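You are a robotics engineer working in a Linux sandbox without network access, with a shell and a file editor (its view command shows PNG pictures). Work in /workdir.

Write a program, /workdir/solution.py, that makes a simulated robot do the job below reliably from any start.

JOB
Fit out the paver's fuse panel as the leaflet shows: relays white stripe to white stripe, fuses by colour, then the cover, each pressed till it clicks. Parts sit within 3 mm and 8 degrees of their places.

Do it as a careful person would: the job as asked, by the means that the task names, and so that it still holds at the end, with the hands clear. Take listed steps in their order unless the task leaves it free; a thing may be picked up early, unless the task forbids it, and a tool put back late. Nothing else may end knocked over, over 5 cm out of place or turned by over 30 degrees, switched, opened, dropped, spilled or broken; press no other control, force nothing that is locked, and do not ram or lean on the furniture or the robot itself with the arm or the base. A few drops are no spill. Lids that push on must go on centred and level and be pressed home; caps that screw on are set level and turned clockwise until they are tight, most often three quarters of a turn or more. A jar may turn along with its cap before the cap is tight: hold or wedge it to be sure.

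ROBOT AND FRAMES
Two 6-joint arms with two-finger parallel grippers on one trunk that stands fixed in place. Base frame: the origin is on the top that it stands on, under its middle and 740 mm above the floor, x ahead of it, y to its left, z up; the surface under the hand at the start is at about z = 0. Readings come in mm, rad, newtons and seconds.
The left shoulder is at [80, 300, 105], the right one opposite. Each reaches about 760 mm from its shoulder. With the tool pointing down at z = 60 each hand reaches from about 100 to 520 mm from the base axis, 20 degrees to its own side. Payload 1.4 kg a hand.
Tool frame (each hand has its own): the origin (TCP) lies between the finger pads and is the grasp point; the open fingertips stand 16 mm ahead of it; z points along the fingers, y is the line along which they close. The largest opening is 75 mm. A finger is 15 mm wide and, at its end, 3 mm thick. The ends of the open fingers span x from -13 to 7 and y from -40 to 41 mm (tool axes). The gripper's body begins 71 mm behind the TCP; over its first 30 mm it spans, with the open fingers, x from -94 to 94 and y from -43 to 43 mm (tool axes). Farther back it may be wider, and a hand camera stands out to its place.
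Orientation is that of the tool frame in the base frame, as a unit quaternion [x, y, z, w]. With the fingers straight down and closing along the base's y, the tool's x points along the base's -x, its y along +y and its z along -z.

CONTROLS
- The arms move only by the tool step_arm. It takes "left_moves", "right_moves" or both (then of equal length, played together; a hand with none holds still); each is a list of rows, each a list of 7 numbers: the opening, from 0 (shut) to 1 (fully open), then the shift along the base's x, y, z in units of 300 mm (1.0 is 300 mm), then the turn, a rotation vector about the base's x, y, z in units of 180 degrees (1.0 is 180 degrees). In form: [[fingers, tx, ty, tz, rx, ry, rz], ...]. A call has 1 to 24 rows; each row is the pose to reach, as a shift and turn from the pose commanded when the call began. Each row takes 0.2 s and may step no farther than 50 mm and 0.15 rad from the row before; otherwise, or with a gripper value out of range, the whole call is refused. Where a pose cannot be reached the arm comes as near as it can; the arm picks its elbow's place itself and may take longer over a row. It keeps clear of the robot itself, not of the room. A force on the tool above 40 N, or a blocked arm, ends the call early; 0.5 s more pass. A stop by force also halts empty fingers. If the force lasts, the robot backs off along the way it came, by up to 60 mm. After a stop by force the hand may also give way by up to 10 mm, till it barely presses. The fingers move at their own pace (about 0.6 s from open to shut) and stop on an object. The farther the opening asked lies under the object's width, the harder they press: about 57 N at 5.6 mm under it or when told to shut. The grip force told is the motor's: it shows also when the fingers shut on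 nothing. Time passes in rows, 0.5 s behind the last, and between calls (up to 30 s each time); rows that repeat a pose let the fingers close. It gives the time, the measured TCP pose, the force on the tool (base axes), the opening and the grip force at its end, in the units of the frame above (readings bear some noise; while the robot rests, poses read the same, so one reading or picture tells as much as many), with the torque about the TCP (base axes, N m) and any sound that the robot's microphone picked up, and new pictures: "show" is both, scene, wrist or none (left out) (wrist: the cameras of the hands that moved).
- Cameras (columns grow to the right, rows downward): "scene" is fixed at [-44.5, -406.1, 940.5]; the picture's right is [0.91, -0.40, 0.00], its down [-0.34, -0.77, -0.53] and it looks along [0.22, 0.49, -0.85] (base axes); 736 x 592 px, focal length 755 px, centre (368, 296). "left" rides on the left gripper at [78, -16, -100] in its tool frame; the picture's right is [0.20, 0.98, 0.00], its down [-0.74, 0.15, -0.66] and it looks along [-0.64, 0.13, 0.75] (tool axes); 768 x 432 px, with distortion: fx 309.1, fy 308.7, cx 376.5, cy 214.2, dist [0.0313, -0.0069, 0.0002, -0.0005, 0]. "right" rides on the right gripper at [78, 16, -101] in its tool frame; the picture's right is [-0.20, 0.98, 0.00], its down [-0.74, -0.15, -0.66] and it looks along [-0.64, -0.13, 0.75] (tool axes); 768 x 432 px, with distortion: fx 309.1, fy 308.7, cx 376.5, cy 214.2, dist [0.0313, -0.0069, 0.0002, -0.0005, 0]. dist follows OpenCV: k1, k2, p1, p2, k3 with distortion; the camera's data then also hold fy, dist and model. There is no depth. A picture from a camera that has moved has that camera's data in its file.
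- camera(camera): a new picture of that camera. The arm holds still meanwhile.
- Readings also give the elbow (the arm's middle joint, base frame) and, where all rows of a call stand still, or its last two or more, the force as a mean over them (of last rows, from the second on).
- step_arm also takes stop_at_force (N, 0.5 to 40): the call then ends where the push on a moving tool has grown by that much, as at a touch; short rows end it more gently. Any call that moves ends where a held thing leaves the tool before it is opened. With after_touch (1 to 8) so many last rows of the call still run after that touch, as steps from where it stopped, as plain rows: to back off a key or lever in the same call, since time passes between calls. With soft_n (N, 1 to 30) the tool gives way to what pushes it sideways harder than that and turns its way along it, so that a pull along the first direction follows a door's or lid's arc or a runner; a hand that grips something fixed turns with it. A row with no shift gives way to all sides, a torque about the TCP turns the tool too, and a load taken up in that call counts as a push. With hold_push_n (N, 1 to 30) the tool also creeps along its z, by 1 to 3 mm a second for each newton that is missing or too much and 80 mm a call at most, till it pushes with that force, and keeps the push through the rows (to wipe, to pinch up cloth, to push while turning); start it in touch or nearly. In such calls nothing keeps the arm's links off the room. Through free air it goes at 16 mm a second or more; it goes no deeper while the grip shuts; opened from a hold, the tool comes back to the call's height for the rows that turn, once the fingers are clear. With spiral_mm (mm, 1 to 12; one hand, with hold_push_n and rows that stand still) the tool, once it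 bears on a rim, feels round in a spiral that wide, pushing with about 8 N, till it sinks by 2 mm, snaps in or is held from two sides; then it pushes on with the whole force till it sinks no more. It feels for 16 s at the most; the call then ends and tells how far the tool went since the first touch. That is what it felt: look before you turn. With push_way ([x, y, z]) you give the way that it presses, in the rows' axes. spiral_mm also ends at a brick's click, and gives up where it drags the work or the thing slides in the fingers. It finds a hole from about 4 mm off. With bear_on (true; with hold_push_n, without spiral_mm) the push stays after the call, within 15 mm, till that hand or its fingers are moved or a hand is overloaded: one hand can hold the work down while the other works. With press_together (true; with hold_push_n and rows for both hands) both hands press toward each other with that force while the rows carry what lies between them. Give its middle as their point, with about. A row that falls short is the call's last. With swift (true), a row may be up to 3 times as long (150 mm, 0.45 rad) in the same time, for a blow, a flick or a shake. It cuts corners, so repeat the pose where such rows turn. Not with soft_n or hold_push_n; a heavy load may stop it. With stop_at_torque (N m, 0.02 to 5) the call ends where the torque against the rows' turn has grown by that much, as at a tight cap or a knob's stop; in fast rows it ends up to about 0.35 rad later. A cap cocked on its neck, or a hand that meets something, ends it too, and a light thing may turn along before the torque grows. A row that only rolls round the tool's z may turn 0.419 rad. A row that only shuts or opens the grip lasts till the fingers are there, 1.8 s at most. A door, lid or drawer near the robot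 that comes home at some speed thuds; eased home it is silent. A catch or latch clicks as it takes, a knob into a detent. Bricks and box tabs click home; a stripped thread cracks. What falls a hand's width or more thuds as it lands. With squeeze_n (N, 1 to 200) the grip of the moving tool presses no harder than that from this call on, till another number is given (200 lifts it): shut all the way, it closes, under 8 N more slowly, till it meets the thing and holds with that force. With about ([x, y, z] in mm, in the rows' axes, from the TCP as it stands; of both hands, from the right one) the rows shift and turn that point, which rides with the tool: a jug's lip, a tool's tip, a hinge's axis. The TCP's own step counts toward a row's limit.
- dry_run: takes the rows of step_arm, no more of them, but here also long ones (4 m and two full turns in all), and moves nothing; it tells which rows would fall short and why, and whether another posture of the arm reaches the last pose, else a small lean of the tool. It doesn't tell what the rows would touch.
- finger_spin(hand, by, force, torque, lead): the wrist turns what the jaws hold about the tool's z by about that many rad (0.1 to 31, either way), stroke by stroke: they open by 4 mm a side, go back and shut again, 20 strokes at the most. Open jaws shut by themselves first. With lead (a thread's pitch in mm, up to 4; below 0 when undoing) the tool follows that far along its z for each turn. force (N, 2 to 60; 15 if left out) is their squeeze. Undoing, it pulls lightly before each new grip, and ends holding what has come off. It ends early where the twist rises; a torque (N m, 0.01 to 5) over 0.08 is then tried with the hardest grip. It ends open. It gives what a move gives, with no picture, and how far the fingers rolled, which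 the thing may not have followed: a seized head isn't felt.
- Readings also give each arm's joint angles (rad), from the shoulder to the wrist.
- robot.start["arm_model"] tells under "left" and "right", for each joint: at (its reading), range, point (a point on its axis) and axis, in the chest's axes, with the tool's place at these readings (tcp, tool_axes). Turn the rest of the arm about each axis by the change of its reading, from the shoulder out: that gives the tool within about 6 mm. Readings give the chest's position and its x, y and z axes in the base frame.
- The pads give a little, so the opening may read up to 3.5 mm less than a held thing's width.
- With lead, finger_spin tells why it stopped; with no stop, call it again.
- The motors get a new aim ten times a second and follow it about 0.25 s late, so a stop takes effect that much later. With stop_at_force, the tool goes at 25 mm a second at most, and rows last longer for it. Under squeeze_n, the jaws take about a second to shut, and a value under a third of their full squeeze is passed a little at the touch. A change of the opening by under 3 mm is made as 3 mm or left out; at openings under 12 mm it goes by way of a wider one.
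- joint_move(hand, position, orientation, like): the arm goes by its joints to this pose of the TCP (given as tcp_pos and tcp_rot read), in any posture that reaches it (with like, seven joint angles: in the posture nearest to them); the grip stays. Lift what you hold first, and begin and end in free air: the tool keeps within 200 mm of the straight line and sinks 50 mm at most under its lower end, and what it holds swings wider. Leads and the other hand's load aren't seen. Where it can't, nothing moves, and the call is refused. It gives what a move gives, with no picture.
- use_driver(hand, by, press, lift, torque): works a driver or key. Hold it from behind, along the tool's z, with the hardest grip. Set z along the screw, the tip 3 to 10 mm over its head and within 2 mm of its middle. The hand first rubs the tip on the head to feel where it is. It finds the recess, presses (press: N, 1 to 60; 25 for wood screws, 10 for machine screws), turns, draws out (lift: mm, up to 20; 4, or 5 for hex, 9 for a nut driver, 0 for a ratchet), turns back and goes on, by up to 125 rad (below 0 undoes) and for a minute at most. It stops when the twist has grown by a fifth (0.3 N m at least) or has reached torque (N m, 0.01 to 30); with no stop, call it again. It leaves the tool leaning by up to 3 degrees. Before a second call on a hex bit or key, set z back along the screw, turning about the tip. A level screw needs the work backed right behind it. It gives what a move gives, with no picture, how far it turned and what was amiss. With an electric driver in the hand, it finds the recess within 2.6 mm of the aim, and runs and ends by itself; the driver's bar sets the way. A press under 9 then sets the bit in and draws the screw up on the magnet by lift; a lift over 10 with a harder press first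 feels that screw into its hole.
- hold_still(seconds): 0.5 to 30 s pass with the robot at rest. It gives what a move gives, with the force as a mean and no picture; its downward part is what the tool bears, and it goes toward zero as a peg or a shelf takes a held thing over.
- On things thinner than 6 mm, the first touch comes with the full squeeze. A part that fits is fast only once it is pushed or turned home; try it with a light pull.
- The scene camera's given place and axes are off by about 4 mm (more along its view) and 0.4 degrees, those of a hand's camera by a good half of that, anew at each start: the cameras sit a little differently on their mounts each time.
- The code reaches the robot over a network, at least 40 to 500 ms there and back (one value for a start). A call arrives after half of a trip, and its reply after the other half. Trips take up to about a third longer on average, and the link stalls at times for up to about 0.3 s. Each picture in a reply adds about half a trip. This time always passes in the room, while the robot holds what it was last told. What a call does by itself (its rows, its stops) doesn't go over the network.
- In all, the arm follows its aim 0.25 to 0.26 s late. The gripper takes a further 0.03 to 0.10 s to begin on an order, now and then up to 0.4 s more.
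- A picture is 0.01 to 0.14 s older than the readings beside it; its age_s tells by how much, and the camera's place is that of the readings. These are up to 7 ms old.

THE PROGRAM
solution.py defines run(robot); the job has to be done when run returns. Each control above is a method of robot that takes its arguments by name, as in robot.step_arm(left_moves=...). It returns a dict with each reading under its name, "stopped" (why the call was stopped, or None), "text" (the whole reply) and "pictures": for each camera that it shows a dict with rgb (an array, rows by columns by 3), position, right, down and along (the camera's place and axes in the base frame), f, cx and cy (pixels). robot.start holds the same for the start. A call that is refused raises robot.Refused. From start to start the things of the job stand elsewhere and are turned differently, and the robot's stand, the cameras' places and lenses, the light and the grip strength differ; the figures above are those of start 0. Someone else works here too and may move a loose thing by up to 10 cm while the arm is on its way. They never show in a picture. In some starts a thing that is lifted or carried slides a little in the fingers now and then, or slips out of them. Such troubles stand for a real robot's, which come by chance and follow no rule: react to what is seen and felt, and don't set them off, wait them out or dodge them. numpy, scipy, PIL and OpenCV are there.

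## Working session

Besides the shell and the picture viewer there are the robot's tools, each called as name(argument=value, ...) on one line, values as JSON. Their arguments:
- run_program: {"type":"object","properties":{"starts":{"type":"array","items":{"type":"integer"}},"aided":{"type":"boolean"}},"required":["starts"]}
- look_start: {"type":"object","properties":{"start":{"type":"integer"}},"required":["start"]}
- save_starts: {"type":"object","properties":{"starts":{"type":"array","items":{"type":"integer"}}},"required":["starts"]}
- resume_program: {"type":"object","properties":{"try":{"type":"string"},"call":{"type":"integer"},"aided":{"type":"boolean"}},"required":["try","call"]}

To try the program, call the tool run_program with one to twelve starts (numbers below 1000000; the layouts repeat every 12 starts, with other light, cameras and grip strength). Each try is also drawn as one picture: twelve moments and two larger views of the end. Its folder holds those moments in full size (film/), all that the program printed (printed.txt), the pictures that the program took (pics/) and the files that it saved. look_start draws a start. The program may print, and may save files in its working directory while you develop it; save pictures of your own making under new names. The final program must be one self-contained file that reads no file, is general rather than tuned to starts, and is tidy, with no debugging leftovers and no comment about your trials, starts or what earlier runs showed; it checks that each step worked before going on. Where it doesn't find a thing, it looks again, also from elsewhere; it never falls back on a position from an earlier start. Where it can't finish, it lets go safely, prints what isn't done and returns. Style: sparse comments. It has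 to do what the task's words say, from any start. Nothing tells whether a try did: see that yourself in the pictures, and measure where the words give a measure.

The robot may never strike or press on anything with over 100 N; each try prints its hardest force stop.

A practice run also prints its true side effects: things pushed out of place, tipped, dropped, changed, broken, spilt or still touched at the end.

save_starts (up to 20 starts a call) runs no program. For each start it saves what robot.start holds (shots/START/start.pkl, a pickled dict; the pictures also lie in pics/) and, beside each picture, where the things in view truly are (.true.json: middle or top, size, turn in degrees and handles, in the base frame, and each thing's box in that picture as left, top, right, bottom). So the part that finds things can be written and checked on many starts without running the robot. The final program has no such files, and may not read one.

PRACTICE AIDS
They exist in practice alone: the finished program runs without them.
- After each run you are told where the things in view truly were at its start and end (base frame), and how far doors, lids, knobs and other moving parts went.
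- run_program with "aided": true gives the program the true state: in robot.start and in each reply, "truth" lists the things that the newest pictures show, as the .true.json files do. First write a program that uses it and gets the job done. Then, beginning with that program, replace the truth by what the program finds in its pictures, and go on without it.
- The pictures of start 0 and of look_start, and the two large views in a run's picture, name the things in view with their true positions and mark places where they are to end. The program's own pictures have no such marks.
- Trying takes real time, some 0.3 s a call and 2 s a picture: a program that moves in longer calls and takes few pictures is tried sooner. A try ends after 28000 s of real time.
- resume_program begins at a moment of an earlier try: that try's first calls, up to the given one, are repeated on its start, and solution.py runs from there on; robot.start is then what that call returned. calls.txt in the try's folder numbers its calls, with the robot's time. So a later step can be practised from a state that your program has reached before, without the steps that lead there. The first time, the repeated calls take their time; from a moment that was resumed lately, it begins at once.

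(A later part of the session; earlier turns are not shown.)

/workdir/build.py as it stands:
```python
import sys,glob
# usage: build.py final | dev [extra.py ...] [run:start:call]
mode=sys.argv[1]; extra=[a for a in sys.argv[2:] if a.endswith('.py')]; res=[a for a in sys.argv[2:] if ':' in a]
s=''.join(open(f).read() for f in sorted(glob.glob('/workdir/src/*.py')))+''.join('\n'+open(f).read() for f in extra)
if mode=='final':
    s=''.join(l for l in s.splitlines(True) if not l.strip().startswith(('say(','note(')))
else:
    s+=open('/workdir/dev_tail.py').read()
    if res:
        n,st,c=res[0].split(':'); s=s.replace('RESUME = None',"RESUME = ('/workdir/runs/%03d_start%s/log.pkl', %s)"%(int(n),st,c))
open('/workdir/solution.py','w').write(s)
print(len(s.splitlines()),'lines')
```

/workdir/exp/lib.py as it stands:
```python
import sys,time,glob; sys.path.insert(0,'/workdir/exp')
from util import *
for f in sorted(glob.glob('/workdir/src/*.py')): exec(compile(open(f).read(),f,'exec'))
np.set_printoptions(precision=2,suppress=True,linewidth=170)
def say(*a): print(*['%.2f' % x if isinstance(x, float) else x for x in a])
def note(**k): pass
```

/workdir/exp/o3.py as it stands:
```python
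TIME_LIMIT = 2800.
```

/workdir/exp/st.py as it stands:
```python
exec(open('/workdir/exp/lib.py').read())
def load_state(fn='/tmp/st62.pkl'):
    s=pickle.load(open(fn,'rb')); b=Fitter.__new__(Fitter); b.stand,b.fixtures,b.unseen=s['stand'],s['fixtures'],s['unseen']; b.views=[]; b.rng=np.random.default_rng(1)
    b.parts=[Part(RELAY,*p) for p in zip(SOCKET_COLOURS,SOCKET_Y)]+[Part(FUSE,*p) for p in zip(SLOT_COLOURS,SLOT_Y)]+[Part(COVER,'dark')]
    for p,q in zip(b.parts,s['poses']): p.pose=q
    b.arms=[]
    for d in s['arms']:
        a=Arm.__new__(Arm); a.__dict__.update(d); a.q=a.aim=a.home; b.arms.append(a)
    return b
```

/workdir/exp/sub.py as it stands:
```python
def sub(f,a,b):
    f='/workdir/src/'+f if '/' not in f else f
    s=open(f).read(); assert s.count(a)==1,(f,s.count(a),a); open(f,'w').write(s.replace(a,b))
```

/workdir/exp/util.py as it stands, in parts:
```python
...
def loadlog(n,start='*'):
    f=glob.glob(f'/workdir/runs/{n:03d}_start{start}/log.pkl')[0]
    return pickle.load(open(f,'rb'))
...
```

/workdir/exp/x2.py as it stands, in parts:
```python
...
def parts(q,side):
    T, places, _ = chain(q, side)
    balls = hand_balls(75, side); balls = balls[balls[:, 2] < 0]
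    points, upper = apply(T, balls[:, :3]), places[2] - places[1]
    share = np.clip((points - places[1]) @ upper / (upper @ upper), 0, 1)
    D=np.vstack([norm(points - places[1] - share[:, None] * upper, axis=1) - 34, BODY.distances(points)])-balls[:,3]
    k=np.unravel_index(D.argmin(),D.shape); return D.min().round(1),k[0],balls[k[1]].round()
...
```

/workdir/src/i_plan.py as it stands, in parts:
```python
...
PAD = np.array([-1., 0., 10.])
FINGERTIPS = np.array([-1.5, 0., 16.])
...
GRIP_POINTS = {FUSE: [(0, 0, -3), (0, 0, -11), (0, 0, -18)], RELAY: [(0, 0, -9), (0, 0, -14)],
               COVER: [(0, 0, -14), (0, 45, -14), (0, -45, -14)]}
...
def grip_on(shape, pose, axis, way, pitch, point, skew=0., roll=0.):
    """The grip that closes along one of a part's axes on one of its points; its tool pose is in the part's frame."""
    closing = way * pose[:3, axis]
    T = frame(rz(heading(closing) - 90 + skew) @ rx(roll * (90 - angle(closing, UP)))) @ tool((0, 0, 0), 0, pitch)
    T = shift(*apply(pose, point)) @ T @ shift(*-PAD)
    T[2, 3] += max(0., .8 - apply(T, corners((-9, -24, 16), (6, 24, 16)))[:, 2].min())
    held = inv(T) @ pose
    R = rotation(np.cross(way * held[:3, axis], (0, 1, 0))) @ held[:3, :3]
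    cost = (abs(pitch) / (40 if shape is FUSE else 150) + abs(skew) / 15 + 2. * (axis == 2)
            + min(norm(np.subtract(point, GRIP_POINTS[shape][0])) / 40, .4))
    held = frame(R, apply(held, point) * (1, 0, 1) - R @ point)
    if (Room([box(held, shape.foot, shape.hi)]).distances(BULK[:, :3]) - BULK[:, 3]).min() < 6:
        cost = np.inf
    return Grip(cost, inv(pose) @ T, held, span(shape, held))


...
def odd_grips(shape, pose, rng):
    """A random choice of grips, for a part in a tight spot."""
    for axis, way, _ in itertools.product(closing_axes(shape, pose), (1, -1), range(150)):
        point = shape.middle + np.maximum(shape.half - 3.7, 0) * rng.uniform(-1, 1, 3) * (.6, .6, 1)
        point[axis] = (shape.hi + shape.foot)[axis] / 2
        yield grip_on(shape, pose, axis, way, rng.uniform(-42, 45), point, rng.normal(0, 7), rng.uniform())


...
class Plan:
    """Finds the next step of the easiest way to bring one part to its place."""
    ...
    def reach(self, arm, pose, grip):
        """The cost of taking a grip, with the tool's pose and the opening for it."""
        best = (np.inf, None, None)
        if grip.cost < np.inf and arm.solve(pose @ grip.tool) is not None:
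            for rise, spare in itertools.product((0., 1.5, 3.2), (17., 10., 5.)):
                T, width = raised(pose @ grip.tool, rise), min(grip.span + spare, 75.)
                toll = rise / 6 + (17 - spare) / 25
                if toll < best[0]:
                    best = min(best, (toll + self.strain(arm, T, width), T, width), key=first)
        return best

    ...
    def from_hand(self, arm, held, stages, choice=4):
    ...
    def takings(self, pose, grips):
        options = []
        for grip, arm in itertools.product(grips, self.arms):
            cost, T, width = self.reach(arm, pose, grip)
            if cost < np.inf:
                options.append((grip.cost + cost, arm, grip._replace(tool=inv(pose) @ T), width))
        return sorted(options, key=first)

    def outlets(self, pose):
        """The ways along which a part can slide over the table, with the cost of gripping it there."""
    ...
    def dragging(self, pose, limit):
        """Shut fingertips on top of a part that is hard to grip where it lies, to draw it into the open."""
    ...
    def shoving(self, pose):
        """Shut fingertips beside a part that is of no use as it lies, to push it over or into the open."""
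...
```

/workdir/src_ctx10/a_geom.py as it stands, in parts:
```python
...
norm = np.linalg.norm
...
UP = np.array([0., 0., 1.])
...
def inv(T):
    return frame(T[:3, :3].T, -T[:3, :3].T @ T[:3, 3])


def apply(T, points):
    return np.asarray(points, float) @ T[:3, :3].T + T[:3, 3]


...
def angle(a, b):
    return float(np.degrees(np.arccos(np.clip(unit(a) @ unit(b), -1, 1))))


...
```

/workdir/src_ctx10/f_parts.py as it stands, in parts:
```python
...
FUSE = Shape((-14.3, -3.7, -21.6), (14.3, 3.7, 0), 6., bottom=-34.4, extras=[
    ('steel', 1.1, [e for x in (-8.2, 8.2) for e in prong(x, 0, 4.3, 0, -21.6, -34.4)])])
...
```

View /workdir/v/a.png

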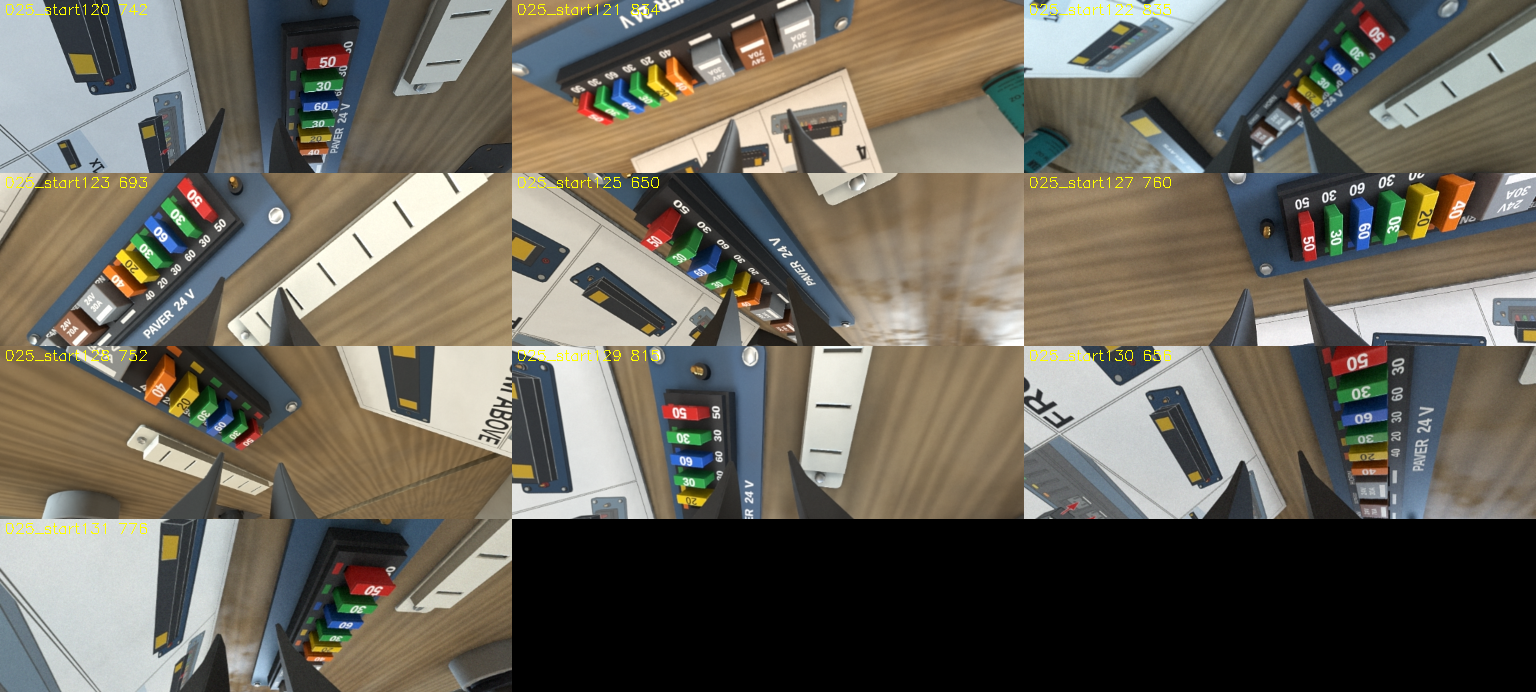

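```bash
cd /workdir && for d in runs/0{19,20,21,24}_start{21,33,45,57,69,105}; do [ -d $d ] && { echo $d; grep -A12 "== orange fuse" $d/say.txt | grep -E "== orange|gripped|measure orange|^orange" | head -8 | cut -c1-150; }; done; echo; grep -hE "== .* take" runs/02[145]_*/say.txt | awk '{c=$(NF-7); for(i=1;i<=NF;i++) if($i=="left"||$i=="right") c=$(i+1); if (c>4.6) print}' | cut -c1-100
```

```text
runs/019_start45
runs/020_start57
[369] == orange fuse take right 5.59 [ -78. -111.   22.] tilt 34 t=491
[384] gripped 8.10 28.60
orange fuse: the fingers missed it
[386] == orange fuse take right 6.34 [ -72. -115.   23.] tilt 13 t=784
[395] gripped 33.30 34.40
[396] measure orange fuse 5.99 lean -156 [ 1.2 17.  16. ] 0.84 err [ 1.5  0.8 -1.9] tilt 100/103
[396] == orange fuse set_down right 2.16 [-137.   34.   22.] tilt 14 t=815
[406] == orange fuse take right 0.50 [-146.   45.   17.] tilt 0 t=830
runs/021_start69
[345] == orange fuse take right 5.58 [ -77. -111.   22.] tilt 35 t=114
orange fuse: something is in the way
[360] == orange fuse take left 5.55 [ -77. -112.   21.] tilt 9 t=600
[377] gripped 27.70 28.60
[378] measure orange fuse 2.24 lean -87 [12.8  0.3 13.1] 0.85 err [ 0.4  0.  -0.7] tilt 95/99
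[378] == orange fuse set_down left 2.16 [-139.   39.   20.] tilt 3 t=656
[389] == orange fuse take right 0.50 [-145.   44.   17.] tilt 0 t=633
[406] gripped 28.00 28.60
runs/024_start105
[362] == orange fuse take left 5.25 [ -76. -113.   21.] tilt 8 t=594
[373] gripped 27.90 28.60
[374] measure orange fuse 1.88 lean -93 [11.6  0.1 13.9] 0.95 
[374] == orange fuse set_down left 2.14 [-110.   68.   19.] tilt 3 t=619
[384] == orange fuse take right 0.50 [-112.   77.   17.] tilt 0 t=114
[405] gripped 27.90 28.60
[406] measure orange fuse 1.26 lean 90 [-2.7  0.  14.5] 0.88 
[406] == orange fuse pivot right 0.48 [ 46. -25.  56.] tilt 48 t=674

[88] == grey relay take left 5.09 [-106.  178.   24.] tilt 15 t=200
[470] == green fuse take left 4.72 [-160.  -66.   17.] tilt 1 t=844
[650] == red fuse take right 4.83 [-205. -338.   19.] tilt 30 t=585
[721] == red fuse take right 5.46 [-208. -338.   19.] tilt 16 t=1161
[196] == brown relay take left 7.01 [-251.    7.   20.] tilt 45 t=378
[329] == grey relay take right 5.13 [-149.  143.   22.] tilt 30 t=325
[381] == grey relay take right 4.74 [-171.   17.   24.] tilt 0 t=620
[766] == red fuse take right 5.77 [-154. -325.   19.] tilt 18 t=1197
[94] == grey relay take left 5.06 [-157.  158.   24.] tilt 15 t=211
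[181] == brown relay take right 4.83 [-198.  -58.   24.] tilt 0 t=130
[403] == grey relay take left 4.71 [-87.  94.  23.] tilt 15 t=657
[538] == yellow fuse take right 5.33 [ -78. -114.   17.] tilt 2 t=757
[662] == blue fuse take right 4.66 [-300. -222.   19.] tilt 30 t=943
[731] == blue fuse take left 5.59 [-298. -219.   20.] tilt 45 t=1109
[893] == blue fuse take left 6.35 [-298. -220.   17.] tilt 42 t=1203
[1180] == blue fuse take left 6.66 [-307. -228.   17.] tilt 40 t=1437
[1507] == blue fuse take left 7.91 [-297. -217.   16.] tilt 45 t=1714
[450] == orange fuse take left 5.41 [-248. -139.   19.] tilt 19 t=743
[651] == green fuse take left 4.87 [ -78. -122.   17.] tilt 4 t=1065
[96] == grey relay take left 5.05 [-108.  142.   24.] tilt 0 t=217
[204] == brown relay take right 7.52 [-212.   42.   19.] tilt 34 t=127
[377] == grey relay take left 4.93 [-176.  -43.   24.] tilt 0 t=694
[601] == yellow fuse take left 4.88 [-272.  -51.   17.] tilt 43 t=996
[732] == green fuse take left 5.08 [-248. -193.   17.] tilt 2 t=1155
[72] == grey relay take right 4.73 [-149.  133.   24.] tilt 0 t=88
[94] == grey relay take left 5.19 [-188.   57.   22.] tilt 35 t=195
[137] == grey relay take left 6.99 [-184.   65.   29.] tilt 20 t=240
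[259] == brown relay take left 4.72 [-167.    3.   24.] tilt 0 t=379
[362] == grey relay take left 4.90 [-103.   69.   24.] tilt 0 t=501
[366] == grey relay take left 4.73 [-108.   69.   24.] tilt 0 t=507
[502] == orange fuse take left 5.57 [-253.  -86.   18.] tilt 30 t=657
[583] == yellow fuse take right 5.74 [-77. -87.  17.] tilt 2 t=571
[786] == green fuse take left 5.81 [-259. -200.   18.] tilt 6 t=1053
[178] == brown relay take right 4.90 [-187.   25.   24.] tilt 0 t=328
[298] == grey relay take right 4.87 [-110.   86.   24.] tilt 0 t=384
[100] == grey relay take left 6.59 [-182.  155.   24.] tilt 15 t=236
[264] == grey relay take left 4.79 [-96. 151.  24.] tilt 0 t=513
[270] == grey relay take left 4.70 [-95. 155.  23.] tilt 15 t=524
[588] == green fuse take left 6.54 [-68. -97.  24.] tilt 13 t=935
[614] == green fuse take right 6.25 [ -70. -103.   22.] tilt 15 t=1097
[102] == grey relay take left 4.84 [-101.  150.   24.] tilt 0 t=220
[187] == brown relay take left 4.75 [-99.  48.  24.] tilt 0 t=365
[345] == orange fuse take right 5.58 [ -77. -111.   22.] tilt 35 t=114
[360] == orange fuse take left 5.55 [ -77. -112.   21.] tilt 9 t=600
[688] == green fuse take right 4.85 [-262.  -74.   18.] tilt 22 t=1037
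[92] == grey relay take left 4.94 [-105.  143.   24.] tilt 15 t=184
[222] == brown relay take left 5.42 [-202.   58.   26.] tilt 35 t=398
[242] == brown relay take left 4.96 [-166.   52.   24.] tilt 0 t=436
[331] == grey relay take right 4.80 [-178.  -46.   23.] tilt 15 t=295
[96] == grey relay take left 5.01 [-100.   68.   24.] tilt 15 t=190
[233] == brown relay take right 4.72 [-168.    2.   24.] tilt 15 t=108
[336] == grey relay take left 6.62 [-176.   78.   21.] tilt 39 t=538
[564] == yellow fuse take left 5.91 [-81. -86.  17.] tilt 8 t=886
[634] == green fuse take left 5.90 [-262. -200.   19.] tilt 15 t=990
[92] == grey relay take left 5.56 [-182.  155.   24.] tilt 15 t=192
[350] == grey relay take left 4.69 [-97. 151.  24.] tilt 0 t=576
[663] == green fuse take right 6.49 [-68. -97.  25.] tilt 14 t=1073
[90] == grey relay take left 4.83 [-102.  150.   24.] tilt 0 t=199
[94] == grey relay take left 4.77 [-101.  149.   24.] tilt 0 t=225
[192] == brown relay take left 4.76 [-100.   49.   24.] tilt 0 t=352
[362] == orange fuse take left 5.25 [ -76. -113.   21.] tilt 8 t=594
[174] == brown relay take left 5.04 [-104.   21.   23.] tilt 0 t=328
[84] == grey relay take right 5.22 [-218.   -2.   22.] tilt 30 t=106
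[302] == grey relay take left 5.18 [-217.  141.   23.] tilt 15 t=534
[264] == grey relay take left 5.22 [-102.  177.   24.] tilt 15 t=540
[186] == brown relay take left 6.61 [-246.   14.   23.] tilt 39 t=348
[288] == grey relay take right 4.92 [-148.  143.   22.] tilt 30 t=450
[168] == grey relay take left 5.04 [-164.  160.   24.] tilt 0 t=409
[243] == grey relay take right 5.06 [-141.  115.   24.] tilt 30 t=528
[317] == brown relay take right 4.74 [-197.  -58.   24.] tilt 15 t=653
[422] == grey relay take left 4.86 [-86.  94.  24.] tilt 15 t=874
[589] == yellow fuse take right 5.36 [ -79. -115.   17.] tilt 1 t=766
[535] == green fuse take left 5.00 [ -75. -121.   17.] tilt 0 t=861
[90] == grey relay take left 5.32 [-106.  178.   24.] tilt 15 t=201
[196] == brown relay take left 6.32 [-245.   15.   23.] tilt 39 t=364
[219] == brown relay take right 5.80 [-243.    4.   24.] tilt 15 t=268
[337] == grey relay take right 4.80 [-149.  144.   22.] tilt 30 t=559
[94] == grey relay take left 4.66 [-85.  94.  24.] tilt 0 t=203
[208] == brown relay take left 4.86 [-196.  -58.   23.] tilt 15 t=412
[317] == grey relay take left 4.98 [-162.  160.   24.] tilt 15 t=575
[432] == yellow fuse take left 5.28 [ -78. -114.   17.] tilt 1 t=747
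[88] == grey relay take left 5.25 [-242.  156.   23.] tilt 15 t=194
[543] == green fuse take left 4.88 [ -78. -121.   17.] tilt 4 t=994
[88] == grey relay take left 4.63 [-110.   86.   24.] tilt 0 t=172
[96] == grey relay take right 4.73 [-113.   88.   24.] tilt 0 t=95
[90] == grey relay take left 4.99 [-96. 153.  24.] tilt 0 t=181
[260] == grey relay take left 5.22 [-184.  154.   23.] tilt 30 t=433
[264] == grey relay take left 4.89 [-185.  153.   23.] tilt 30 t=440
[622] == green fuse take left 6.02 [-69. -97.  22.] tilt 14 t=905
[80] == grey relay take left 4.83 [-102.  149.   24.] tilt 0 t=175
[86] == grey relay take left 4.66 [-102.  150.   24.] tilt 0 t=200
[179] == brown relay take right 4.61 [-99.  48.  24.] tilt 0 t=89
[372] == orange fuse take right 5.61 [ -78. -110.   22.] tilt 34 t=461
[151] == brown relay take right 5.13 [-105.   19.   24.] tilt 0 t=109
[86] == grey relay take right 5.31 [-218.   -2.   22.] tilt 30 t=95
[284] == grey relay take left 5.17 [-217.  141.   23.] tilt 15 t=460
[288] == grey relay take left 5.14 [-217.  141.   23.] tilt 15 t=467
```

```bash
cd /workdir && cat > exp/p20.py <<'EOF'
exec(open('/workdir/exp/st.py').read().split("if sys.argv[0]")[0])
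b=load_state('/tmp/st69.pkl')
for p in b.parts[:3]: p.pose=p.seats[0]; p.fitted=True
part=b.parts[3]
log=loadlog(25,129); P=log[382]['notes']['fit'][1]
print(P.round(2)); print(part.pose.round(2))
for pose in (part.pose,P):
    part.pose=pose; plan=Plan(b,part)
    opts=plan.takings(pose,odd_grips(FUSE,pose,plan.rng))[:12]
    for c,arm,g,w in opts:
        raw=inv(g.tool); ax=np.abs(raw[1,:3]).argmax()
        T=pose@g.tool
        print('%.2f'%c,arm.name,'axis',ax,'mis %.0f'%np.degrees(np.arccos(abs(raw[1,ax]))),'tilt %.0f'%angle(T[:3,2],-UP),'pad',apply(g.tool,PAD).round(1),'tip',apply(g.tool,FINGERTIPS).round(1),w,'onward %.1f'%plan.from_hand(arm,g.held,1).cost)
    print('outlets',[(round(c,1),w.round()) for c,w in plan.outlets(pose)])
    t=time.time(); s=plan.dragging(pose,5); print(s.cost,s.kind,time.time()-t)
    s=plan.shoving(pose); print(s.cost,s.kind,s.goal and s.goal[1])
EOF
python exp/p20.py
```

```text
[[  -0.78   -0.03   -0.63  -83.8 ]
 [  -0.61    0.25    0.75 -105.06]
 [   0.14    0.97   -0.21    5.95]
 [   0.      0.      0.      1.  ]]
[[  -0.77   -0.01   -0.63  -82.79]
 [  -0.61    0.27    0.74 -105.24]
 [   0.16    0.96   -0.21    5.94]
 [   0.      0.      0.      1.  ]]
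3.30 left axis 0 mis 8 tilt 35 pad [  0.9   5.4 -15.7] tip [  0.3   0.  -18.5] 33.6 onward 2.3
3.34 right axis 0 mis 17 tilt 3 pad [  0.5   3.1 -14.3] tip [ -0.3  -2.8 -13.4] 33.6 onward inf
3.41 right axis 0 mis 8 tilt 35 pad [  0.9   5.4 -15.7] tip [  0.3   0.  -18.5] 33.6 onward 2.2
4.18 left axis 2 mis 5 tilt 13 pad [ -5.5   4.3 -18.2] tip [ -7.9  -1.2 -17.9] 51.4 onward 2.2
4.18 right axis 2 mis 5 tilt 13 pad [ -5.5   4.3 -18.2] tip [ -7.9  -1.2 -17.9] 51.4 onward 2.3
4.29 left axis 2 mis 4 tilt 12 pad [ -2.1   4.1 -18.1] tip [ -2.9  -1.9 -17.9] 44.4 onward 2.2
4.29 right axis 2 mis 4 tilt 12 pad [ -2.1   4.1 -18.1] tip [ -2.9  -1.9 -17.9] 44.4 onward 2.4
4.35 right axis 0 mis 7 tilt 42 pad [  1.3   8.  -12.2] tip [ 1.8  4.8 -7.2] 33.6 onward inf
4.44 left axis 2 mis 2 tilt 12 pad [ -5.2   6.  -18.5] tip [ -6.1   0.1 -18.3] 39.4 onward 2.1
4.44 right axis 2 mis 2 tilt 12 pad [ -5.2   6.  -18.5] tip [ -6.1   0.1 -18.3] 39.4 onward 2.2
4.49 right axis 2 mis 2 tilt 14 pad [ -4.6   5.  -18.3] tip [ -5.1  -1.  -18.2] 39.4 onward 2.4
4.50 left axis 2 mis 2 tilt 14 pad [ -4.6   5.  -18.3] tip [ -5.1  -1.  -18.2] 39.4 onward 2.3
outlets [(np.float64(2.5), array([ -0., -55.,   0.]))]
2.5006833755880167 drag 4.927062511444092
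7.098815451788505 drag [  2.9  -51.44   0.  ]
3.38 right axis 0 mis 17 tilt 2 pad [  0.4   3.1 -14.3] tip [ -0.3  -2.8 -13.4] 33.6 onward inf
4.16 right axis 2 mis 2 tilt 14 pad [ -4.7   4.9 -18.3] tip [ -5.1  -1.1 -18.2] 44.4 onward 2.4
4.18 left axis 2 mis 2 tilt 14 pad [ -4.7   4.9 -18.3] tip [ -5.1  -1.1 -18.2] 44.4 onward 2.2
4.24 left axis 2 mis 5 tilt 13 pad [ -5.6   4.2 -18.1] tip [ -7.9  -1.4 -17.9] 51.4 onward 2.2
4.24 right axis 2 mis 5 tilt 13 pad [ -5.6   4.2 -18.1] tip [ -7.9  -1.4 -17.9] 51.4 onward 2.3
4.24 right axis 2 mis 2 tilt 12 pad [ -5.6   4.3 -18.1] tip [ -6.4  -1.7 -17.9] 44.4 onward 2.1
4.24 left axis 2 mis 2 tilt 12 pad [ -5.6   4.3 -18.1] tip [ -6.4  -1.7 -17.9] 44.4 onward 2.5
4.28 left axis 2 mis 4 tilt 12 pad [ -2.2   4.  -18.1] tip [ -2.9  -1.9 -17.9] 44.4 onward 2.2
4.28 right axis 2 mis 4 tilt 12 pad [ -2.2   4.  -18.1] tip [ -2.9  -1.9 -17.9] 44.4 onward 2.5
4.58 right axis 2 mis 6 tilt 25 pad [ -4.8   3.8 -18. ] tip [ -8.2  -1.1 -18. ] 44.4 onward 2.5
4.61 left axis 2 mis 6 tilt 25 pad [ -4.8   3.8 -18. ] tip [ -8.2  -1.1 -18. ] 44.4 onward 2.3
4.68 left axis 2 mis 4 tilt 15 pad [ -1.6   5.7 -18.5] tip [ -1.7  -0.3 -18.1] 44.4 onward 2.1
outlets [(np.float64(2.5), array([ -0., -55.,   0.])), (np.float64(5.1), array([ 0., 55.,  0.]))]
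2.5065591418236286 drag 4.681342840194702
7.162040185614373 drag [ -0.93 -51.85   0.  ]
```

```bash
cd /workdir && cat exp/p17.py; export OMP_NUM_THREADS=1 OPENBLAS_NUM_THREADS=1; (python exp/p17.py 58 59 60 61 62 63 > /tmp/a1.txt & python exp/p17.py 64 65 66 67 68 69 > /tmp/a2.txt; wait); cat > /tmp/e5.py <<'EOF'
exec(open('/workdir/exp/sub.py').read())
sub('src/i_plan.py','''    cost = (abs(pitch) / (40 if shape is FUSE else 150) + abs(skew) / 15 + 2. * (axis == 2)
            + min(norm(np.subtract(point, GRIP_POINTS[shape][0])) / 40, .4))
''','''    cost = (abs(pitch) / (40 if shape is FUSE else 150) + angle(way * pose[:3, axis], T[:3, 1]) / 15
            + 2. * (axis == 2) + min(norm(np.subtract(point, GRIP_POINTS[shape][0])) / 40, .4))
''')
sub('src/i_plan.py','''toll = rise / 6 + (17 - spare) / 25''','''toll = rise / (2.5 if self.shape is FUSE else 6) + (17 - spare) / 25''')
EOF
python /tmp/e5.py; (python exp/p17.py 58 59 60 61 62 63 > /tmp/b1.txt & python exp/p17.py 64 65 66 67 68 69 > /tmp/b2.txt; wait); cat /tmp/a1.txt /tmp/a2.txt; echo; cat /tmp/b1.txt /tmp/b2.txt
```

```text
exec(open('/workdir/exp/st.py').read())
for st in map(int,sys.argv[1:]):
    b=load_state(f'/tmp/st{st}.pkl'); print('--- layout',st%12,st)
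    for p in b.parts:
        if p.pose is None: print(p.name,'missing'); continue
        pl=Plan(b,p); o=pl.takings(p.pose,plain_grips(p.shape,p.pose))
        if not o or o[0][0]>2.2:
            t0=time.time(); s=pl.next_step(None)
            print(p.name,apply(inv(b.stand),p.middle()).round(),s.kind,s.arm and s.arm.name,'%.1f'%s.cost,s.goal[1].round() if s.kind=='drag' else ('grip',s.goal and round(s.goal[0].span)),'%.0fs'%(time.time()-t0))
        p.pose=p.seats[0]
--- layout 10 58
--- layout 11 59
green fuse [ 137. -249.    4.] drag right 0.7 [ 0. 55.  0.] 8s
red fuse [ 135. -364.    4.] drag right 0.1 [ 48. -28.   0.] 6s
--- layout 0 60
green fuse [173.  78.   4.] drag left 0.0 [-55.   0.   0.] 11s
red fuse [ 127. -192.    4.] drag right 0.0 [55.  0.  0.] 13s
--- layout 1 61
brown relay [76. 50. 14.] take left 6.3 ('grip', 28) 7s
red fuse [ 176. -274.    4.] take right 4.6 ('grip', 29) 7s
--- layout 2 62
yellow fuse [256. -58.   4.] take right 5.2 ('grip', 34) 6s
blue fuse [  23. -180.    4.] drag left 1.8 [28. 48.  0.] 11s
--- layout 3 63
blue fuse [ 94. 165.   4.] drag right 0.0 [28. 48.  0.] 12s
green fuse [268. 117.   4.] take left 4.9 ('grip', 34) 6s
--- layout 4 64
brown relay [118. 199.  14.] drag left 0.0 [55.  0.  0.] 9s
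yellow fuse [61. 88.  4.] drag right 0.0 [55.  0.  0.] 14s
green fuse [ 84. -42.   4.] drag left 0.0 [53. 14.  0.] 13s
--- layout 5 65
--- layout 6 66
grey relay [148. 219.  14.] take right 6.0 ('grip', 28) 8s
orange fuse [68. 65.  4.] drag right 0.0 [39. 39.  0.] 14s
yellow fuse [258.  69.   4.] take left 5.6 ('grip', 34) 7s
green fuse [ 65. -55.   4.] take left 5.8 ('grip', 34) 7s
--- layout 7 67
--- layout 8 68
green fuse [256. -46.   8.] take right 6.7 ('grip', 34) 9s
--- layout 9 69
orange fuse [ 255. -113.    8.] take right 5.6 ('grip', 29) 7s
green fuse [ 67. -66.   4.] drag left 0.0 [53. 14.  0.] 13s

--- layout 10 58
--- layout 11 59
green fuse [ 137. -249.    4.] drag right 0.7 [ 0. 55.  0.] 11s
red fuse [ 135. -364.    4.] drag right 0.1 [ 48. -28.   0.] 8s
--- layout 0 60
green fuse [173.  78.   4.] drag left 0.0 [-55.   0.   0.] 14s
red fuse [ 127. -192.    4.] drag right 0.0 [55.  0.  0.] 12s
--- layout 1 61
brown relay [76. 50. 14.] take left 6.3 ('grip', 28) 6s
red fuse [ 176. -274.    4.] take right 4.6 ('grip', 29) 6s
--- layout 2 62
yellow fuse [256. -58.   4.] take right 5.2 ('grip', 34) 5s
blue fuse [  23. -180.    4.] drag left 1.8 [28. 48.  0.] 11s
--- layout 3 63
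blue fuse [ 94. 165.   4.] drag right 0.0 [28. 48.  0.] 12s
green fuse [268. 117.   4.] take left 4.9 ('grip', 34) 5s
--- layout 4 64
brown relay [118. 199.  14.] drag left 0.0 [55.  0.  0.] 13s
yellow fuse [61. 88.  4.] drag right 0.0 [55.  0.  0.] 17s
green fuse [ 84. -42.   4.] drag left 0.0 [53. 14.  0.] 14s
--- layout 5 65
--- layout 6 66
grey relay [148. 219.  14.] take right 6.0 ('grip', 28) 7s
orange fuse [68. 65.  4.] drag right 0.0 [39. 39.  0.] 12s
yellow fuse [258.  69.   4.] take left 5.6 ('grip', 34) 7s
green fuse [ 65. -55.   4.] take left 5.8 ('grip', 34) 7s
--- layout 7 67
--- layout 8 68
green fuse [256. -46.   8.] take left 6.8 ('grip', 34) 9s
--- layout 9 69
orange fuse [ 255. -113.    8.] take left 6.0 ('grip', 29) 7s
green fuse [ 67. -66.   4.] drag left 0.0 [53. 14.  0.] 14s
```

```bash
cd /workdir && python build.py final && python exp/lint.py && python build.py dev exp/o3.py
```

```text
2092 lines
unused local find_bar layer
unused local find_bar layer
2092 lines
2214 lines
```

run_program(starts=[132,133,134,136,138,140,141,143,153,135], aided=false)

```text
start 132: the program ran to its end; ended at 1239 s after 846 calls; force stops 0; side effects: none; picture: runs/027_start132/film.png
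truly, at the start (base frame, mm): orange fuse middle [333.0, -101.0, 4.0], turned 75.0 degrees; yellow fuse middle [88.0, 98.0, 4.0], turned 103.0 degrees; green fuse middle [171.0, 84.0, 4.0], turned 107.0 degrees; blue fuse middle [198.0, -138.0, 22.0], turned 61.0 degrees; green fuse middle [81.0, 10.0, 4.0], turned -13.0 degrees; red fuse middle [124.0, -186.0, 4.0], turned 117.0 degrees; grey relay middle [232.0, 326.0, 14.0], turned -12.0 degrees; brown relay middle [219.0, 159.0, 14.0], turned 79.0 degrees; grey relay middle [135.0, 174.0, 14.0], turned 84.0 degrees; fuse panel cover middle [240.0, 436.0, 18.0], turned 8.0 degrees; terminals box middle [665.0, -330.0, 30.0], turned -95.0 degrees; fuse panel leaflet middle [535.0, -21.0, 133.0], turned -96.0 degrees; contact cleaner can middle [665.0, 650.0, 99.0], turned -70.0 degrees
truly, at the end (base frame, mm): fuse panel cover middle [330.0, 150.0, 46.0], turned -90.0 degrees
The panel is fitted out.

calls 847 pics 117 cpu 91

start 133: the program ran to its end; ended at 1231 s after 778 calls; force stops 0; side effects: none; picture: runs/027_start133/film.png
truly, at the start (base frame, mm): orange fuse middle [383.0, -180.0, 4.0], turned -166.0 degrees; yellow fuse middle [142.0, -49.0, 4.0], turned -50.0 degrees; green fuse middle [256.0, -83.0, 4.0], turned -177.0 degrees; blue fuse middle [314.0, -337.0, 4.0], turned -130.0 degrees; green fuse middle [147.0, -157.0, 4.0], turned 161.0 degrees; red fuse middle [176.0, -267.0, 4.0], turned 89.0 degrees; grey relay middle [183.0, 190.0, 14.0], turned -57.0 degrees; brown relay middle [77.0, 54.0, 14.0], turned 61.0 degrees; grey relay middle [187.0, 57.0, 14.0], turned -147.0 degrees; fuse panel cover middle [387.0, 391.0, 18.0], turned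 58.0 degrees; terminals box middle [665.0, -430.0, 30.0], turned -95.0 degrees; fuse panel leaflet middle [578.0, 20.0, 133.0], turned -84.0 degrees; contact cleaner can middle [665.0, 550.0, 99.0], turned -70.0 degrees
truly, at the end (base frame, mm): fuse panel cover middle [330.0, 50.0, 46.0], turned -90.0 degrees
The panel is fitted out.

calls 779 pics 109 cpu 59

start 134: the program ran to its end; ended at 1525 s after 983 calls; force stops 0; side effects: none; picture: runs/027_start134/film.png
truly, at the start (base frame, mm): orange fuse middle [215.0, -106.0, 22.0], turned -90.0 degrees; yellow fuse middle [255.0, -65.0, 4.0], turned -101.0 degrees; green fuse middle [103.0, -62.0, 4.0], turned 96.0 degrees; blue fuse middle [27.0, -175.0, 4.0], turned 49.0 degrees; green fuse middle [303.0, -222.0, 4.0], turned 35.0 degrees; red fuse middle [143.0, -172.0, 4.0], turned -84.0 degrees; grey relay middle [176.0, 208.0, 14.0], turned -14.0 degrees; brown relay middle [141.0, -8.0, 14.0], turned -2.0 degrees; grey relay middle [237.0, 142.0, 14.0], turned -165.0 degrees; fuse panel cover middle [393.0, 310.0, 18.0], turned -28.0 degrees; fuse panel leaflet middle [535.0, -32.0, 133.0], turned -110.0 degrees; contact cleaner can middle [665.0, 550.0, 99.0], turned -70.0 degrees; terminals box middle [665.0, -430.0, 30.0], turned -95.0 degrees
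truly, at the end (base frame, mm): fuse panel cover middle [330.0, 50.0, 46.0], turned -90.0 degrees
The panel is fitted out.

calls 984 pics 130 cpu 108

start 136: the program ran to its end; ended at 1607 s after 962 calls; force stops 0; side effects: none; picture: runs/027_start136/film.png
truly, at the start (base frame, mm): orange fuse middle [170.0, -19.0, 4.0], turned -77.0 degrees; yellow fuse middle [61.0, 83.0, 4.0], turned -84.0 degrees; green fuse middle [215.0, 32.0, 22.0], turned -90.0 degrees; blue fuse middle [159.0, -196.0, 4.0], turned 32.0 degrees; green fuse middle [83.0, -48.0, 4.0], turned -91.0 degrees; red fuse middle [282.0, -145.0, 4.0], turned -112.0 degrees; grey relay middle [214.0, 290.0, 14.0], turned -161.0 degrees; brown relay middle [114.0, 197.0, 14.0], turned -143.0 degrees; grey relay middle [159.0, 115.0, 14.0], turned 58.0 degrees; fuse panel cover middle [287.0, 442.0, 18.0], turned -155.0 degrees; fuse panel leaflet middle [548.0, 59.0, 133.0], turned -77.0 degrees; terminals box middle [665.0, -330.0, 30.0], turned -95.0 degrees; contact cleaner can middle [665.0, 650.0, 99.0], turned -70.0 degrees
truly, at the end (base frame, mm): fuse panel cover middle [330.0, 150.0, 46.0], turned 90.0 degrees
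The panel is fitted out.

calls 963 pics 131 cpu 120

start 138: the program ran to its end; ended at 1628 s after 846 calls; force stops 0; side effects: none; picture: runs/027_start138/film.png
truly, at the start (base frame, mm): orange fuse middle [73.0, 59.0, 4.0], turned -47.0 degrees; yellow fuse middle [256.0, 62.0, 4.0], turned -106.0 degrees; green fuse middle [148.0, 70.0, 4.0], turned -165.0 degrees; blue fuse middle [202.0, -172.0, 5.0], turned -102.0 degrees; green fuse middle [66.0, -49.0, 4.0], turned 80.0 degrees; red fuse middle [120.0, -40.0, 4.0], turned 110.0 degrees; grey relay middle [218.0, 220.0, 14.0], turned 169.0 degrees; grey relay middle [150.0, 223.0, 14.0], turned 61.0 degrees; fuse panel cover middle [393.0, 443.0, 18.0], turned 14.0 degrees; fuse panel leaflet middle [524.0, 55.0, 133.0], turned -94.0 degrees; terminals box middle [665.0, -330.0, 30.0], turned -95.0 degrees; contact cleaner can middle [665.0, 650.0, 99.0], turned -70.0 degrees
truly, at the end (base frame, mm): fuse panel cover middle [330.0, 150.0, 46.0], turned -90.0 degrees
The panel is fitted out.

calls 847 pics 121 cpu 88

start 140: the program ran to its end; ended at 1240 s after 807 calls; force stops 0; side effects: none; picture: runs/027_start140/film.png
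truly, at the start (base frame, mm): orange fuse middle [145.0, -91.0, 4.0], turned 70.0 degrees; yellow fuse middle [149.0, 60.0, 4.0], turned -170.0 degrees; green fuse middle [261.0, -51.0, 9.0], turned 136.0 degrees; blue fuse middle [317.0, -184.0, 4.0], turned -155.0 degrees; green fuse middle [258.0, -115.0, 4.0], turned -172.0 degrees; red fuse middle [133.0, -171.0, 4.0], turned 46.0 degrees; grey relay middle [232.0, 192.0, 14.0], turned -99.0 degrees; brown relay middle [215.0, 104.0, 14.0], turned -92.0 degrees; grey relay middle [150.0, 207.0, 14.0], turned 37.0 degrees; fuse panel cover middle [241.0, 354.0, 18.0], turned 143.0 degrees; fuse panel leaflet middle [541.0, 17.0, 133.0], turned -93.0 degrees; terminals box middle [665.0, -430.0, 30.0], turned -95.0 degrees; contact cleaner can middle [665.0, 550.0, 99.0], turned -70.0 degrees
truly, at the end (base frame, mm): fuse panel cover middle [330.0, 50.0, 46.0], turned 90.0 degrees
The panel is fitted out.

calls 808 pics 118 cpu 64

start 141: the program ran to its end; ended at 1607 s after 1004 calls; force stops 0; side effects: none; picture: runs/027_start141/film.png
truly, at the start (base frame, mm): orange fuse middle [258.0, -118.0, 10.0], turned 94.0 degrees; yellow fuse middle [130.0, -11.0, 4.0], turned -96.0 degrees; green fuse middle [68.0, -72.0, 4.0], turned -78.0 degrees; blue fuse middle [244.0, -361.0, 4.0], turned -54.0 degrees; green fuse middle [83.0, -107.0, 4.0], turned 48.0 degrees; red fuse middle [325.0, -270.0, 4.0], turned 43.0 degrees; grey relay middle [267.0, 222.0, 14.0], turned -76.0 degrees; brown relay middle [223.0, 53.0, 14.0], turned 148.0 degrees; fuse panel cover middle [455.0, 311.0, 18.0], turned 87.0 degrees; fuse panel leaflet middle [526.0, -85.0, 133.0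], turned -87.0 degrees; terminals box middle [665.0, -480.0, 30.0], turned -95.0 degrees; contact cleaner can middle [665.0, 500.0, 99.0], turned -70.0 degrees
truly, at the end (base frame, mm): fuse panel cover middle [330.0, 0.0, 46.0], turned 90.0 degrees
The panel is fitted out.

calls 1005 pics 132 cpu 134

start 143: the program ran to its end; ended at 1449 s after 866 calls; force stops 0; side effects: none; picture: runs/027_start143/film.png
truly, at the start (base frame, mm): orange fuse middle [291.0, -277.0, 4.0], turned 110.0 degrees; yellow fuse middle [102.0, -147.0, 4.0], turned 165.0 degrees; green fuse middle [215.0, -168.0, 22.0], turned -90.0 degrees; blue fuse middle [325.0, -387.0, 4.0], turned -156.0 degrees; green fuse middle [143.0, -248.0, 4.0], turned 26.0 degrees; red fuse middle [130.0, -372.0, 4.0], turned -137.0 degrees; grey relay middle [106.0, 80.0, 14.0], turned -121.0 degrees; brown relay middle [219.0, -22.0, 14.0], turned 114.0 degrees; grey relay middle [114.0, -55.0, 14.0], turned -52.0 degrees; fuse panel cover middle [259.0, 236.0, 18.0], turned 177.0 degrees; fuse panel leaflet middle [525.0, -165.0, 133.0], turned -100.0 degrees; contact cleaner can middle [665.0, 450.0, 99.0], turned -70.0 degrees; terminals box middle [665.0, -530.0, 30.0], turned -95.0 degrees
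truly, at the end (base frame, mm): orange fuse middle [329.0, -65.0, 42.0], turned -90.0 degrees; yellow fuse middle [329.0, -84.0, 40.0], turned -90.0 degrees; green fuse middle [329.0, -141.0, 41.0], turned -90.0 degrees; blue fuse middle [329.0, -122.0, 41.0], turned -90.0 degrees; green fuse middle [329.0, -103.0, 41.0], turned -90.0 degrees; red fuse middle [330.0, -160.0, 41.0], turned -90.0 degrees; grey relay middle [330.0, -31.0, 35.0], turned -89.0 degrees; brown relay middle [330.0, 9.0, 35.0], turned -90.0 degrees; grey relay middle [330.0, 49.0, 35.0], turned -90.0 degrees; fuse panel cover middle [330.0, -50.0, 46.0], turned 90.0 degrees
The panel is fitted out.

calls 867 pics 130 cpu 84

start 153: the program ran to its end; ended at 1425 s after 864 calls; force stops 1, the hardest at 40 N; side effects: none; picture: runs/027_start153/film.png
truly, at the start (base frame, mm): orange fuse middle [258.0, -118.0, 10.0], turned 94.0 degrees; yellow fuse middle [130.0, -11.0, 4.0], turned -96.0 degrees; green fuse middle [68.0, -72.0, 4.0], turned -78.0 degrees; blue fuse middle [244.0, -361.0, 4.0], turned -54.0 degrees; green fuse middle [83.0, -107.0, 4.0], turned 48.0 degrees; red fuse middle [325.0, -270.0, 4.0], turned 43.0 degrees; grey relay middle [267.0, 222.0, 14.0], turned -76.0 degrees; brown relay middle [223.0, 53.0, 14.0], turned 148.0 degrees; grey relay middle [222.0, 156.0, 14.0], turned 133.0 degrees; fuse panel cover middle [455.0, 311.0, 18.0], turned 87.0 degrees; fuse panel leaflet middle [526.0, -85.0, 133.0], turned -87.0 degrees; terminals box middle [665.0, -480.0, 30.0], turned -95.0 degrees; contact cleaner can middle [665.0, 500.0, 99.0], turned -70.0 degrees
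truly, at the end (base frame, mm): orange fuse middle [329.0, -15.0, 41.0], turned -90.0 degrees; yellow fuse middle [330.0, -34.0, 41.0], turned -90.0 degrees; green fuse middle [329.0, -91.0, 41.0], turned -90.0 degrees; blue fuse middle [330.0, -72.0, 41.0], turned -90.0 degrees; green fuse middle [330.0, -53.0, 40.0], turned 90.0 degrees; red fuse middle [329.0, -110.0, 40.0], turned -90.0 degrees; brown relay middle [330.0, 59.0, 35.0], turned -90.0 degrees; grey relay middle [330.0, 19.0, 35.0], turned -90.0 degrees; fuse panel cover middle [330.0, 0.0, 46.0], turned 90.0 degrees
The panel is fitted out.

calls 865 pics 127 cpu 81

start 135: the program ran to its end; ended at 1223 s after 848 calls; force stops 2, the hardest at 40 N; side effects: none; picture: runs/027_start135/film.png
truly, at the start (base frame, mm): orange fuse middle [134.0, 233.0, 4.0], turned 19.0 degrees; yellow fuse middle [211.0, 270.0, 4.0], turned -102.0 degrees; green fuse middle [272.0, 122.0, 4.0], turned 47.0 degrees; blue fuse middle [87.0, 165.0, 4.0], turned -175.0 degrees; green fuse middle [216.0, 25.0, 4.0], turned -143.0 degrees; red fuse middle [296.0, -35.0, 4.0], turned -105.0 degrees; grey relay middle [346.0, 442.0, 14.0], turned 118.0 degrees; brown relay middle [294.0, 322.0, 14.0], turned 5.0 degrees; grey relay middle [416.0, 317.0, 14.0], turned 38.0 degrees; fuse panel cover middle [631.0, 313.0, 18.0], turned -46.0 degrees; terminals box middle [308.0, -421.0, 30.0], turned -140.0 degrees; fuse panel leaflet middle [571.0, -21.0, 133.0], turned -134.0 degrees
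truly, at the end (base frame, mm): fuse panel cover middle [410.0, 156.0, 46.0], turned -135.0 degrees; terminals box middle [308.0, -421.0, 30.0], turned -140.0 degrees
The panel is fitted out.

calls 849 pics 117 cpu 70
```

```bash
cd /workdir; grep -E "inserted False|pressed|STOPPED|REFUSED|^[a-zA-Z]" runs/027_*/say.txt | grep -v "fitted out" | cut -c6-170; grep -h -B8 -A6 STOPPED runs/027_start135/say.txt | cut -c1-170
```

```text
027_start132/say.txt:grey relay: something is in the way
027_start132/say.txt:red fuse: the fingers missed it
027_start134/say.txt:[180] inserted False 8.54 [-0.45 -0.32  9.11 -0.06 -0.01  0.22]
027_start134/say.txt:[193] inserted False 8.82 [-0.98 -1.01  9.15 -0.16 -0.27 -0.24]
027_start134/say.txt:[314] inserted False 8.18 [ 0.75 -0.13  8.36 -0.39 -0.25 -0.  ]
027_start134/say.txt:[329] inserted False 8.61 [ 0.23 -0.37  8.93 -0.14 -0.31 -0.17]
027_start134/say.txt:orange fuse: it has slipped
027_start135/say.txt:  [172] STOPPED stopped in row 4 (left hand): the force on the tool passed its limit at 40 N (the readings are from after the stop); the command
027_start135/say.txt:[254] inserted False 8.19 [-0.05 -0.74  8.39  0.15 -0.14 -0.3 ]
027_start135/say.txt:  [265] STOPPED stopped in row 3 (left hand): the force on the tool passed its limit at 40 N (the readings are from after the stop); the command
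027_start135/say.txt:blue fuse: the left arm would come too near the robot
027_start136/say.txt:brown relay: the left arm would come too near the robot
027_start136/say.txt:brown relay: the left arm would come too near the robot
027_start136/say.txt:[322] inserted False 8.53 [ 0.05 -1.15  8.96 -0.04  0.06 -0.28]
027_start136/say.txt:[339] inserted False 8.44 [-0.2  -0.19  8.7  -0.31 -0.17 -0.11]
027_start136/say.txt:grey relay: something is in the way
027_start138/say.txt:grey relay: something is in the way
027_start140/say.txt:[168] inserted False 9.33 [ 0.18  0.17  9.6  -0.03 -0.05  0.05]
027_start140/say.txt:[181] inserted False 9.17 [ 0.32 -0.32  9.67 -0.3  -0.3   0.11]
027_start140/say.txt:[451] inserted False 12.08 [ 0.74 -1.24 12.37 -0.34 -0.33 -0.04]
027_start140/say.txt:[758] inserted False 4.92 [-0.51 -1.33  3.15 -0.29 -0.11 -0.12]
027_start140/say.txt:[773] pressed False [ 0.65  0.19  3.58 -0.   -0.01  0.  ]
027_start140/say.txt:cover: it did not click
027_start141/say.txt:orange fuse: the fingers missed it
027_start141/say.txt:orange fuse: the fingers missed it
027_start141/say.txt:orange fuse: the fingers missed it
027_start141/say.txt:orange fuse: the fingers missed it
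027_start153/say.txt:[342] inserted False 8.33 [ 0.65 -0.24  8.99 -0.24 -0.34  0.01]
027_start153/say.txt:[362] inserted False 8.86 [-0.37 -0.69  8.98 -0.18 -0.28  0.01]
027_start153/say.txt:  [373] STOPPED stopped in row 3 (left hand): the force on the tool passed its limit at 40 N (the readings are from after the stop); the command
[160]   down 27.50 [-0.89 -0.88  0.7   0.11 -0.09  0.07]
[162]   down 14.50 [-0.72 -0.78  1.33  0.15 -0.17 -0.01]
[163] track grey relay 0.65 lean 17 [-2.7  0.1  2.4] 0.93 
[166]   down 12.00 [-0.27  0.35  1.02 -0.22 -0.36  0.05]
[168]   push 5 [-0.57 -0.44  6.9  -0.12 -0.25 -0.01] None
[169]   push 10 [-1.25 -0.58  4.63 -0.45  0.    0.01] None
[170]   push 15 [-1.12 -1.79  2.97 -0.52  0.23 -0.12] None
[171]   push 19 [-2.67 -2.79 -0.37 -0.79  0.48 -0.19] None
  [172] STOPPED stopped in row 4 (left hand): the force on the tool passed its limit at 40 N (the readings are from after the stop); the commanded pose is now the measure
[173] inserted True 6.90 [ 0.34 -0.95 -0.01 -0.45  0.05 -0.17]
[175] == brown relay take left 3.89 [-209.   25.   20.] tilt 45 t=306
[181]   reset [-0.31 -0.67  1.05 -1.71 -0.67 -0.71]
[182]   way round 398.88 [399. 313. 299.]
[182] recheck brown relay 0.92 [1.17 0.58 1.  ] 
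[188]   down 26 [-0.74  2.02  1.95  0.34 -0.44  0.23]
--
[254] inserted False 8.19 [-0.05 -0.74  8.39  0.15 -0.14 -0.3 ]
[257]   down 14.50 [ 0.51  0.18 -0.15  0.15 -0.14  0.02]
[258] track brown relay 0.25 lean 1 [-1.1  0.2  1.4] 0.89 
[259]   down 12.00 [ 0.14 -0.13 -0.21  0.14 -0.08 -0.14]
[261]   push 5 [ 0.1   0.19  6.55  0.07 -0.17 -0.04] None
[262]   push 10 [-0.16  0.34  4.53  0.04 -0.12 -0.04] None
[263]   push 15 [ 0.04 -0.26  2.66  0.03 -0.07 -0.17] None
[264]   push 19 [-0.71  0.4   1.25  0.02  0.03 -0.04] None
  [265] STOPPED stopped in row 3 (left hand): the force on the tool passed its limit at 40 N (the readings are from after the stop); the commanded pose is now the measure
[266] inserted True 6.55 [ 0.6  -0.87 -0.22  0.02 -0.37 -0.23]
[268] == grey relay take left 3.14 [-113.  101.   20.] tilt 45 t=415
[274]   reset [-0.6  -1.63  1.22 -1.77  0.96 -0.88]
[275]   way round 298.45 [298. 232. 223.]
[275] recheck grey relay 1.21 [0.76 0.89 1.  ] 
[276]   down 26 [ 0.16  0.32  1.8   0.21 -0.11 -0.14]
```

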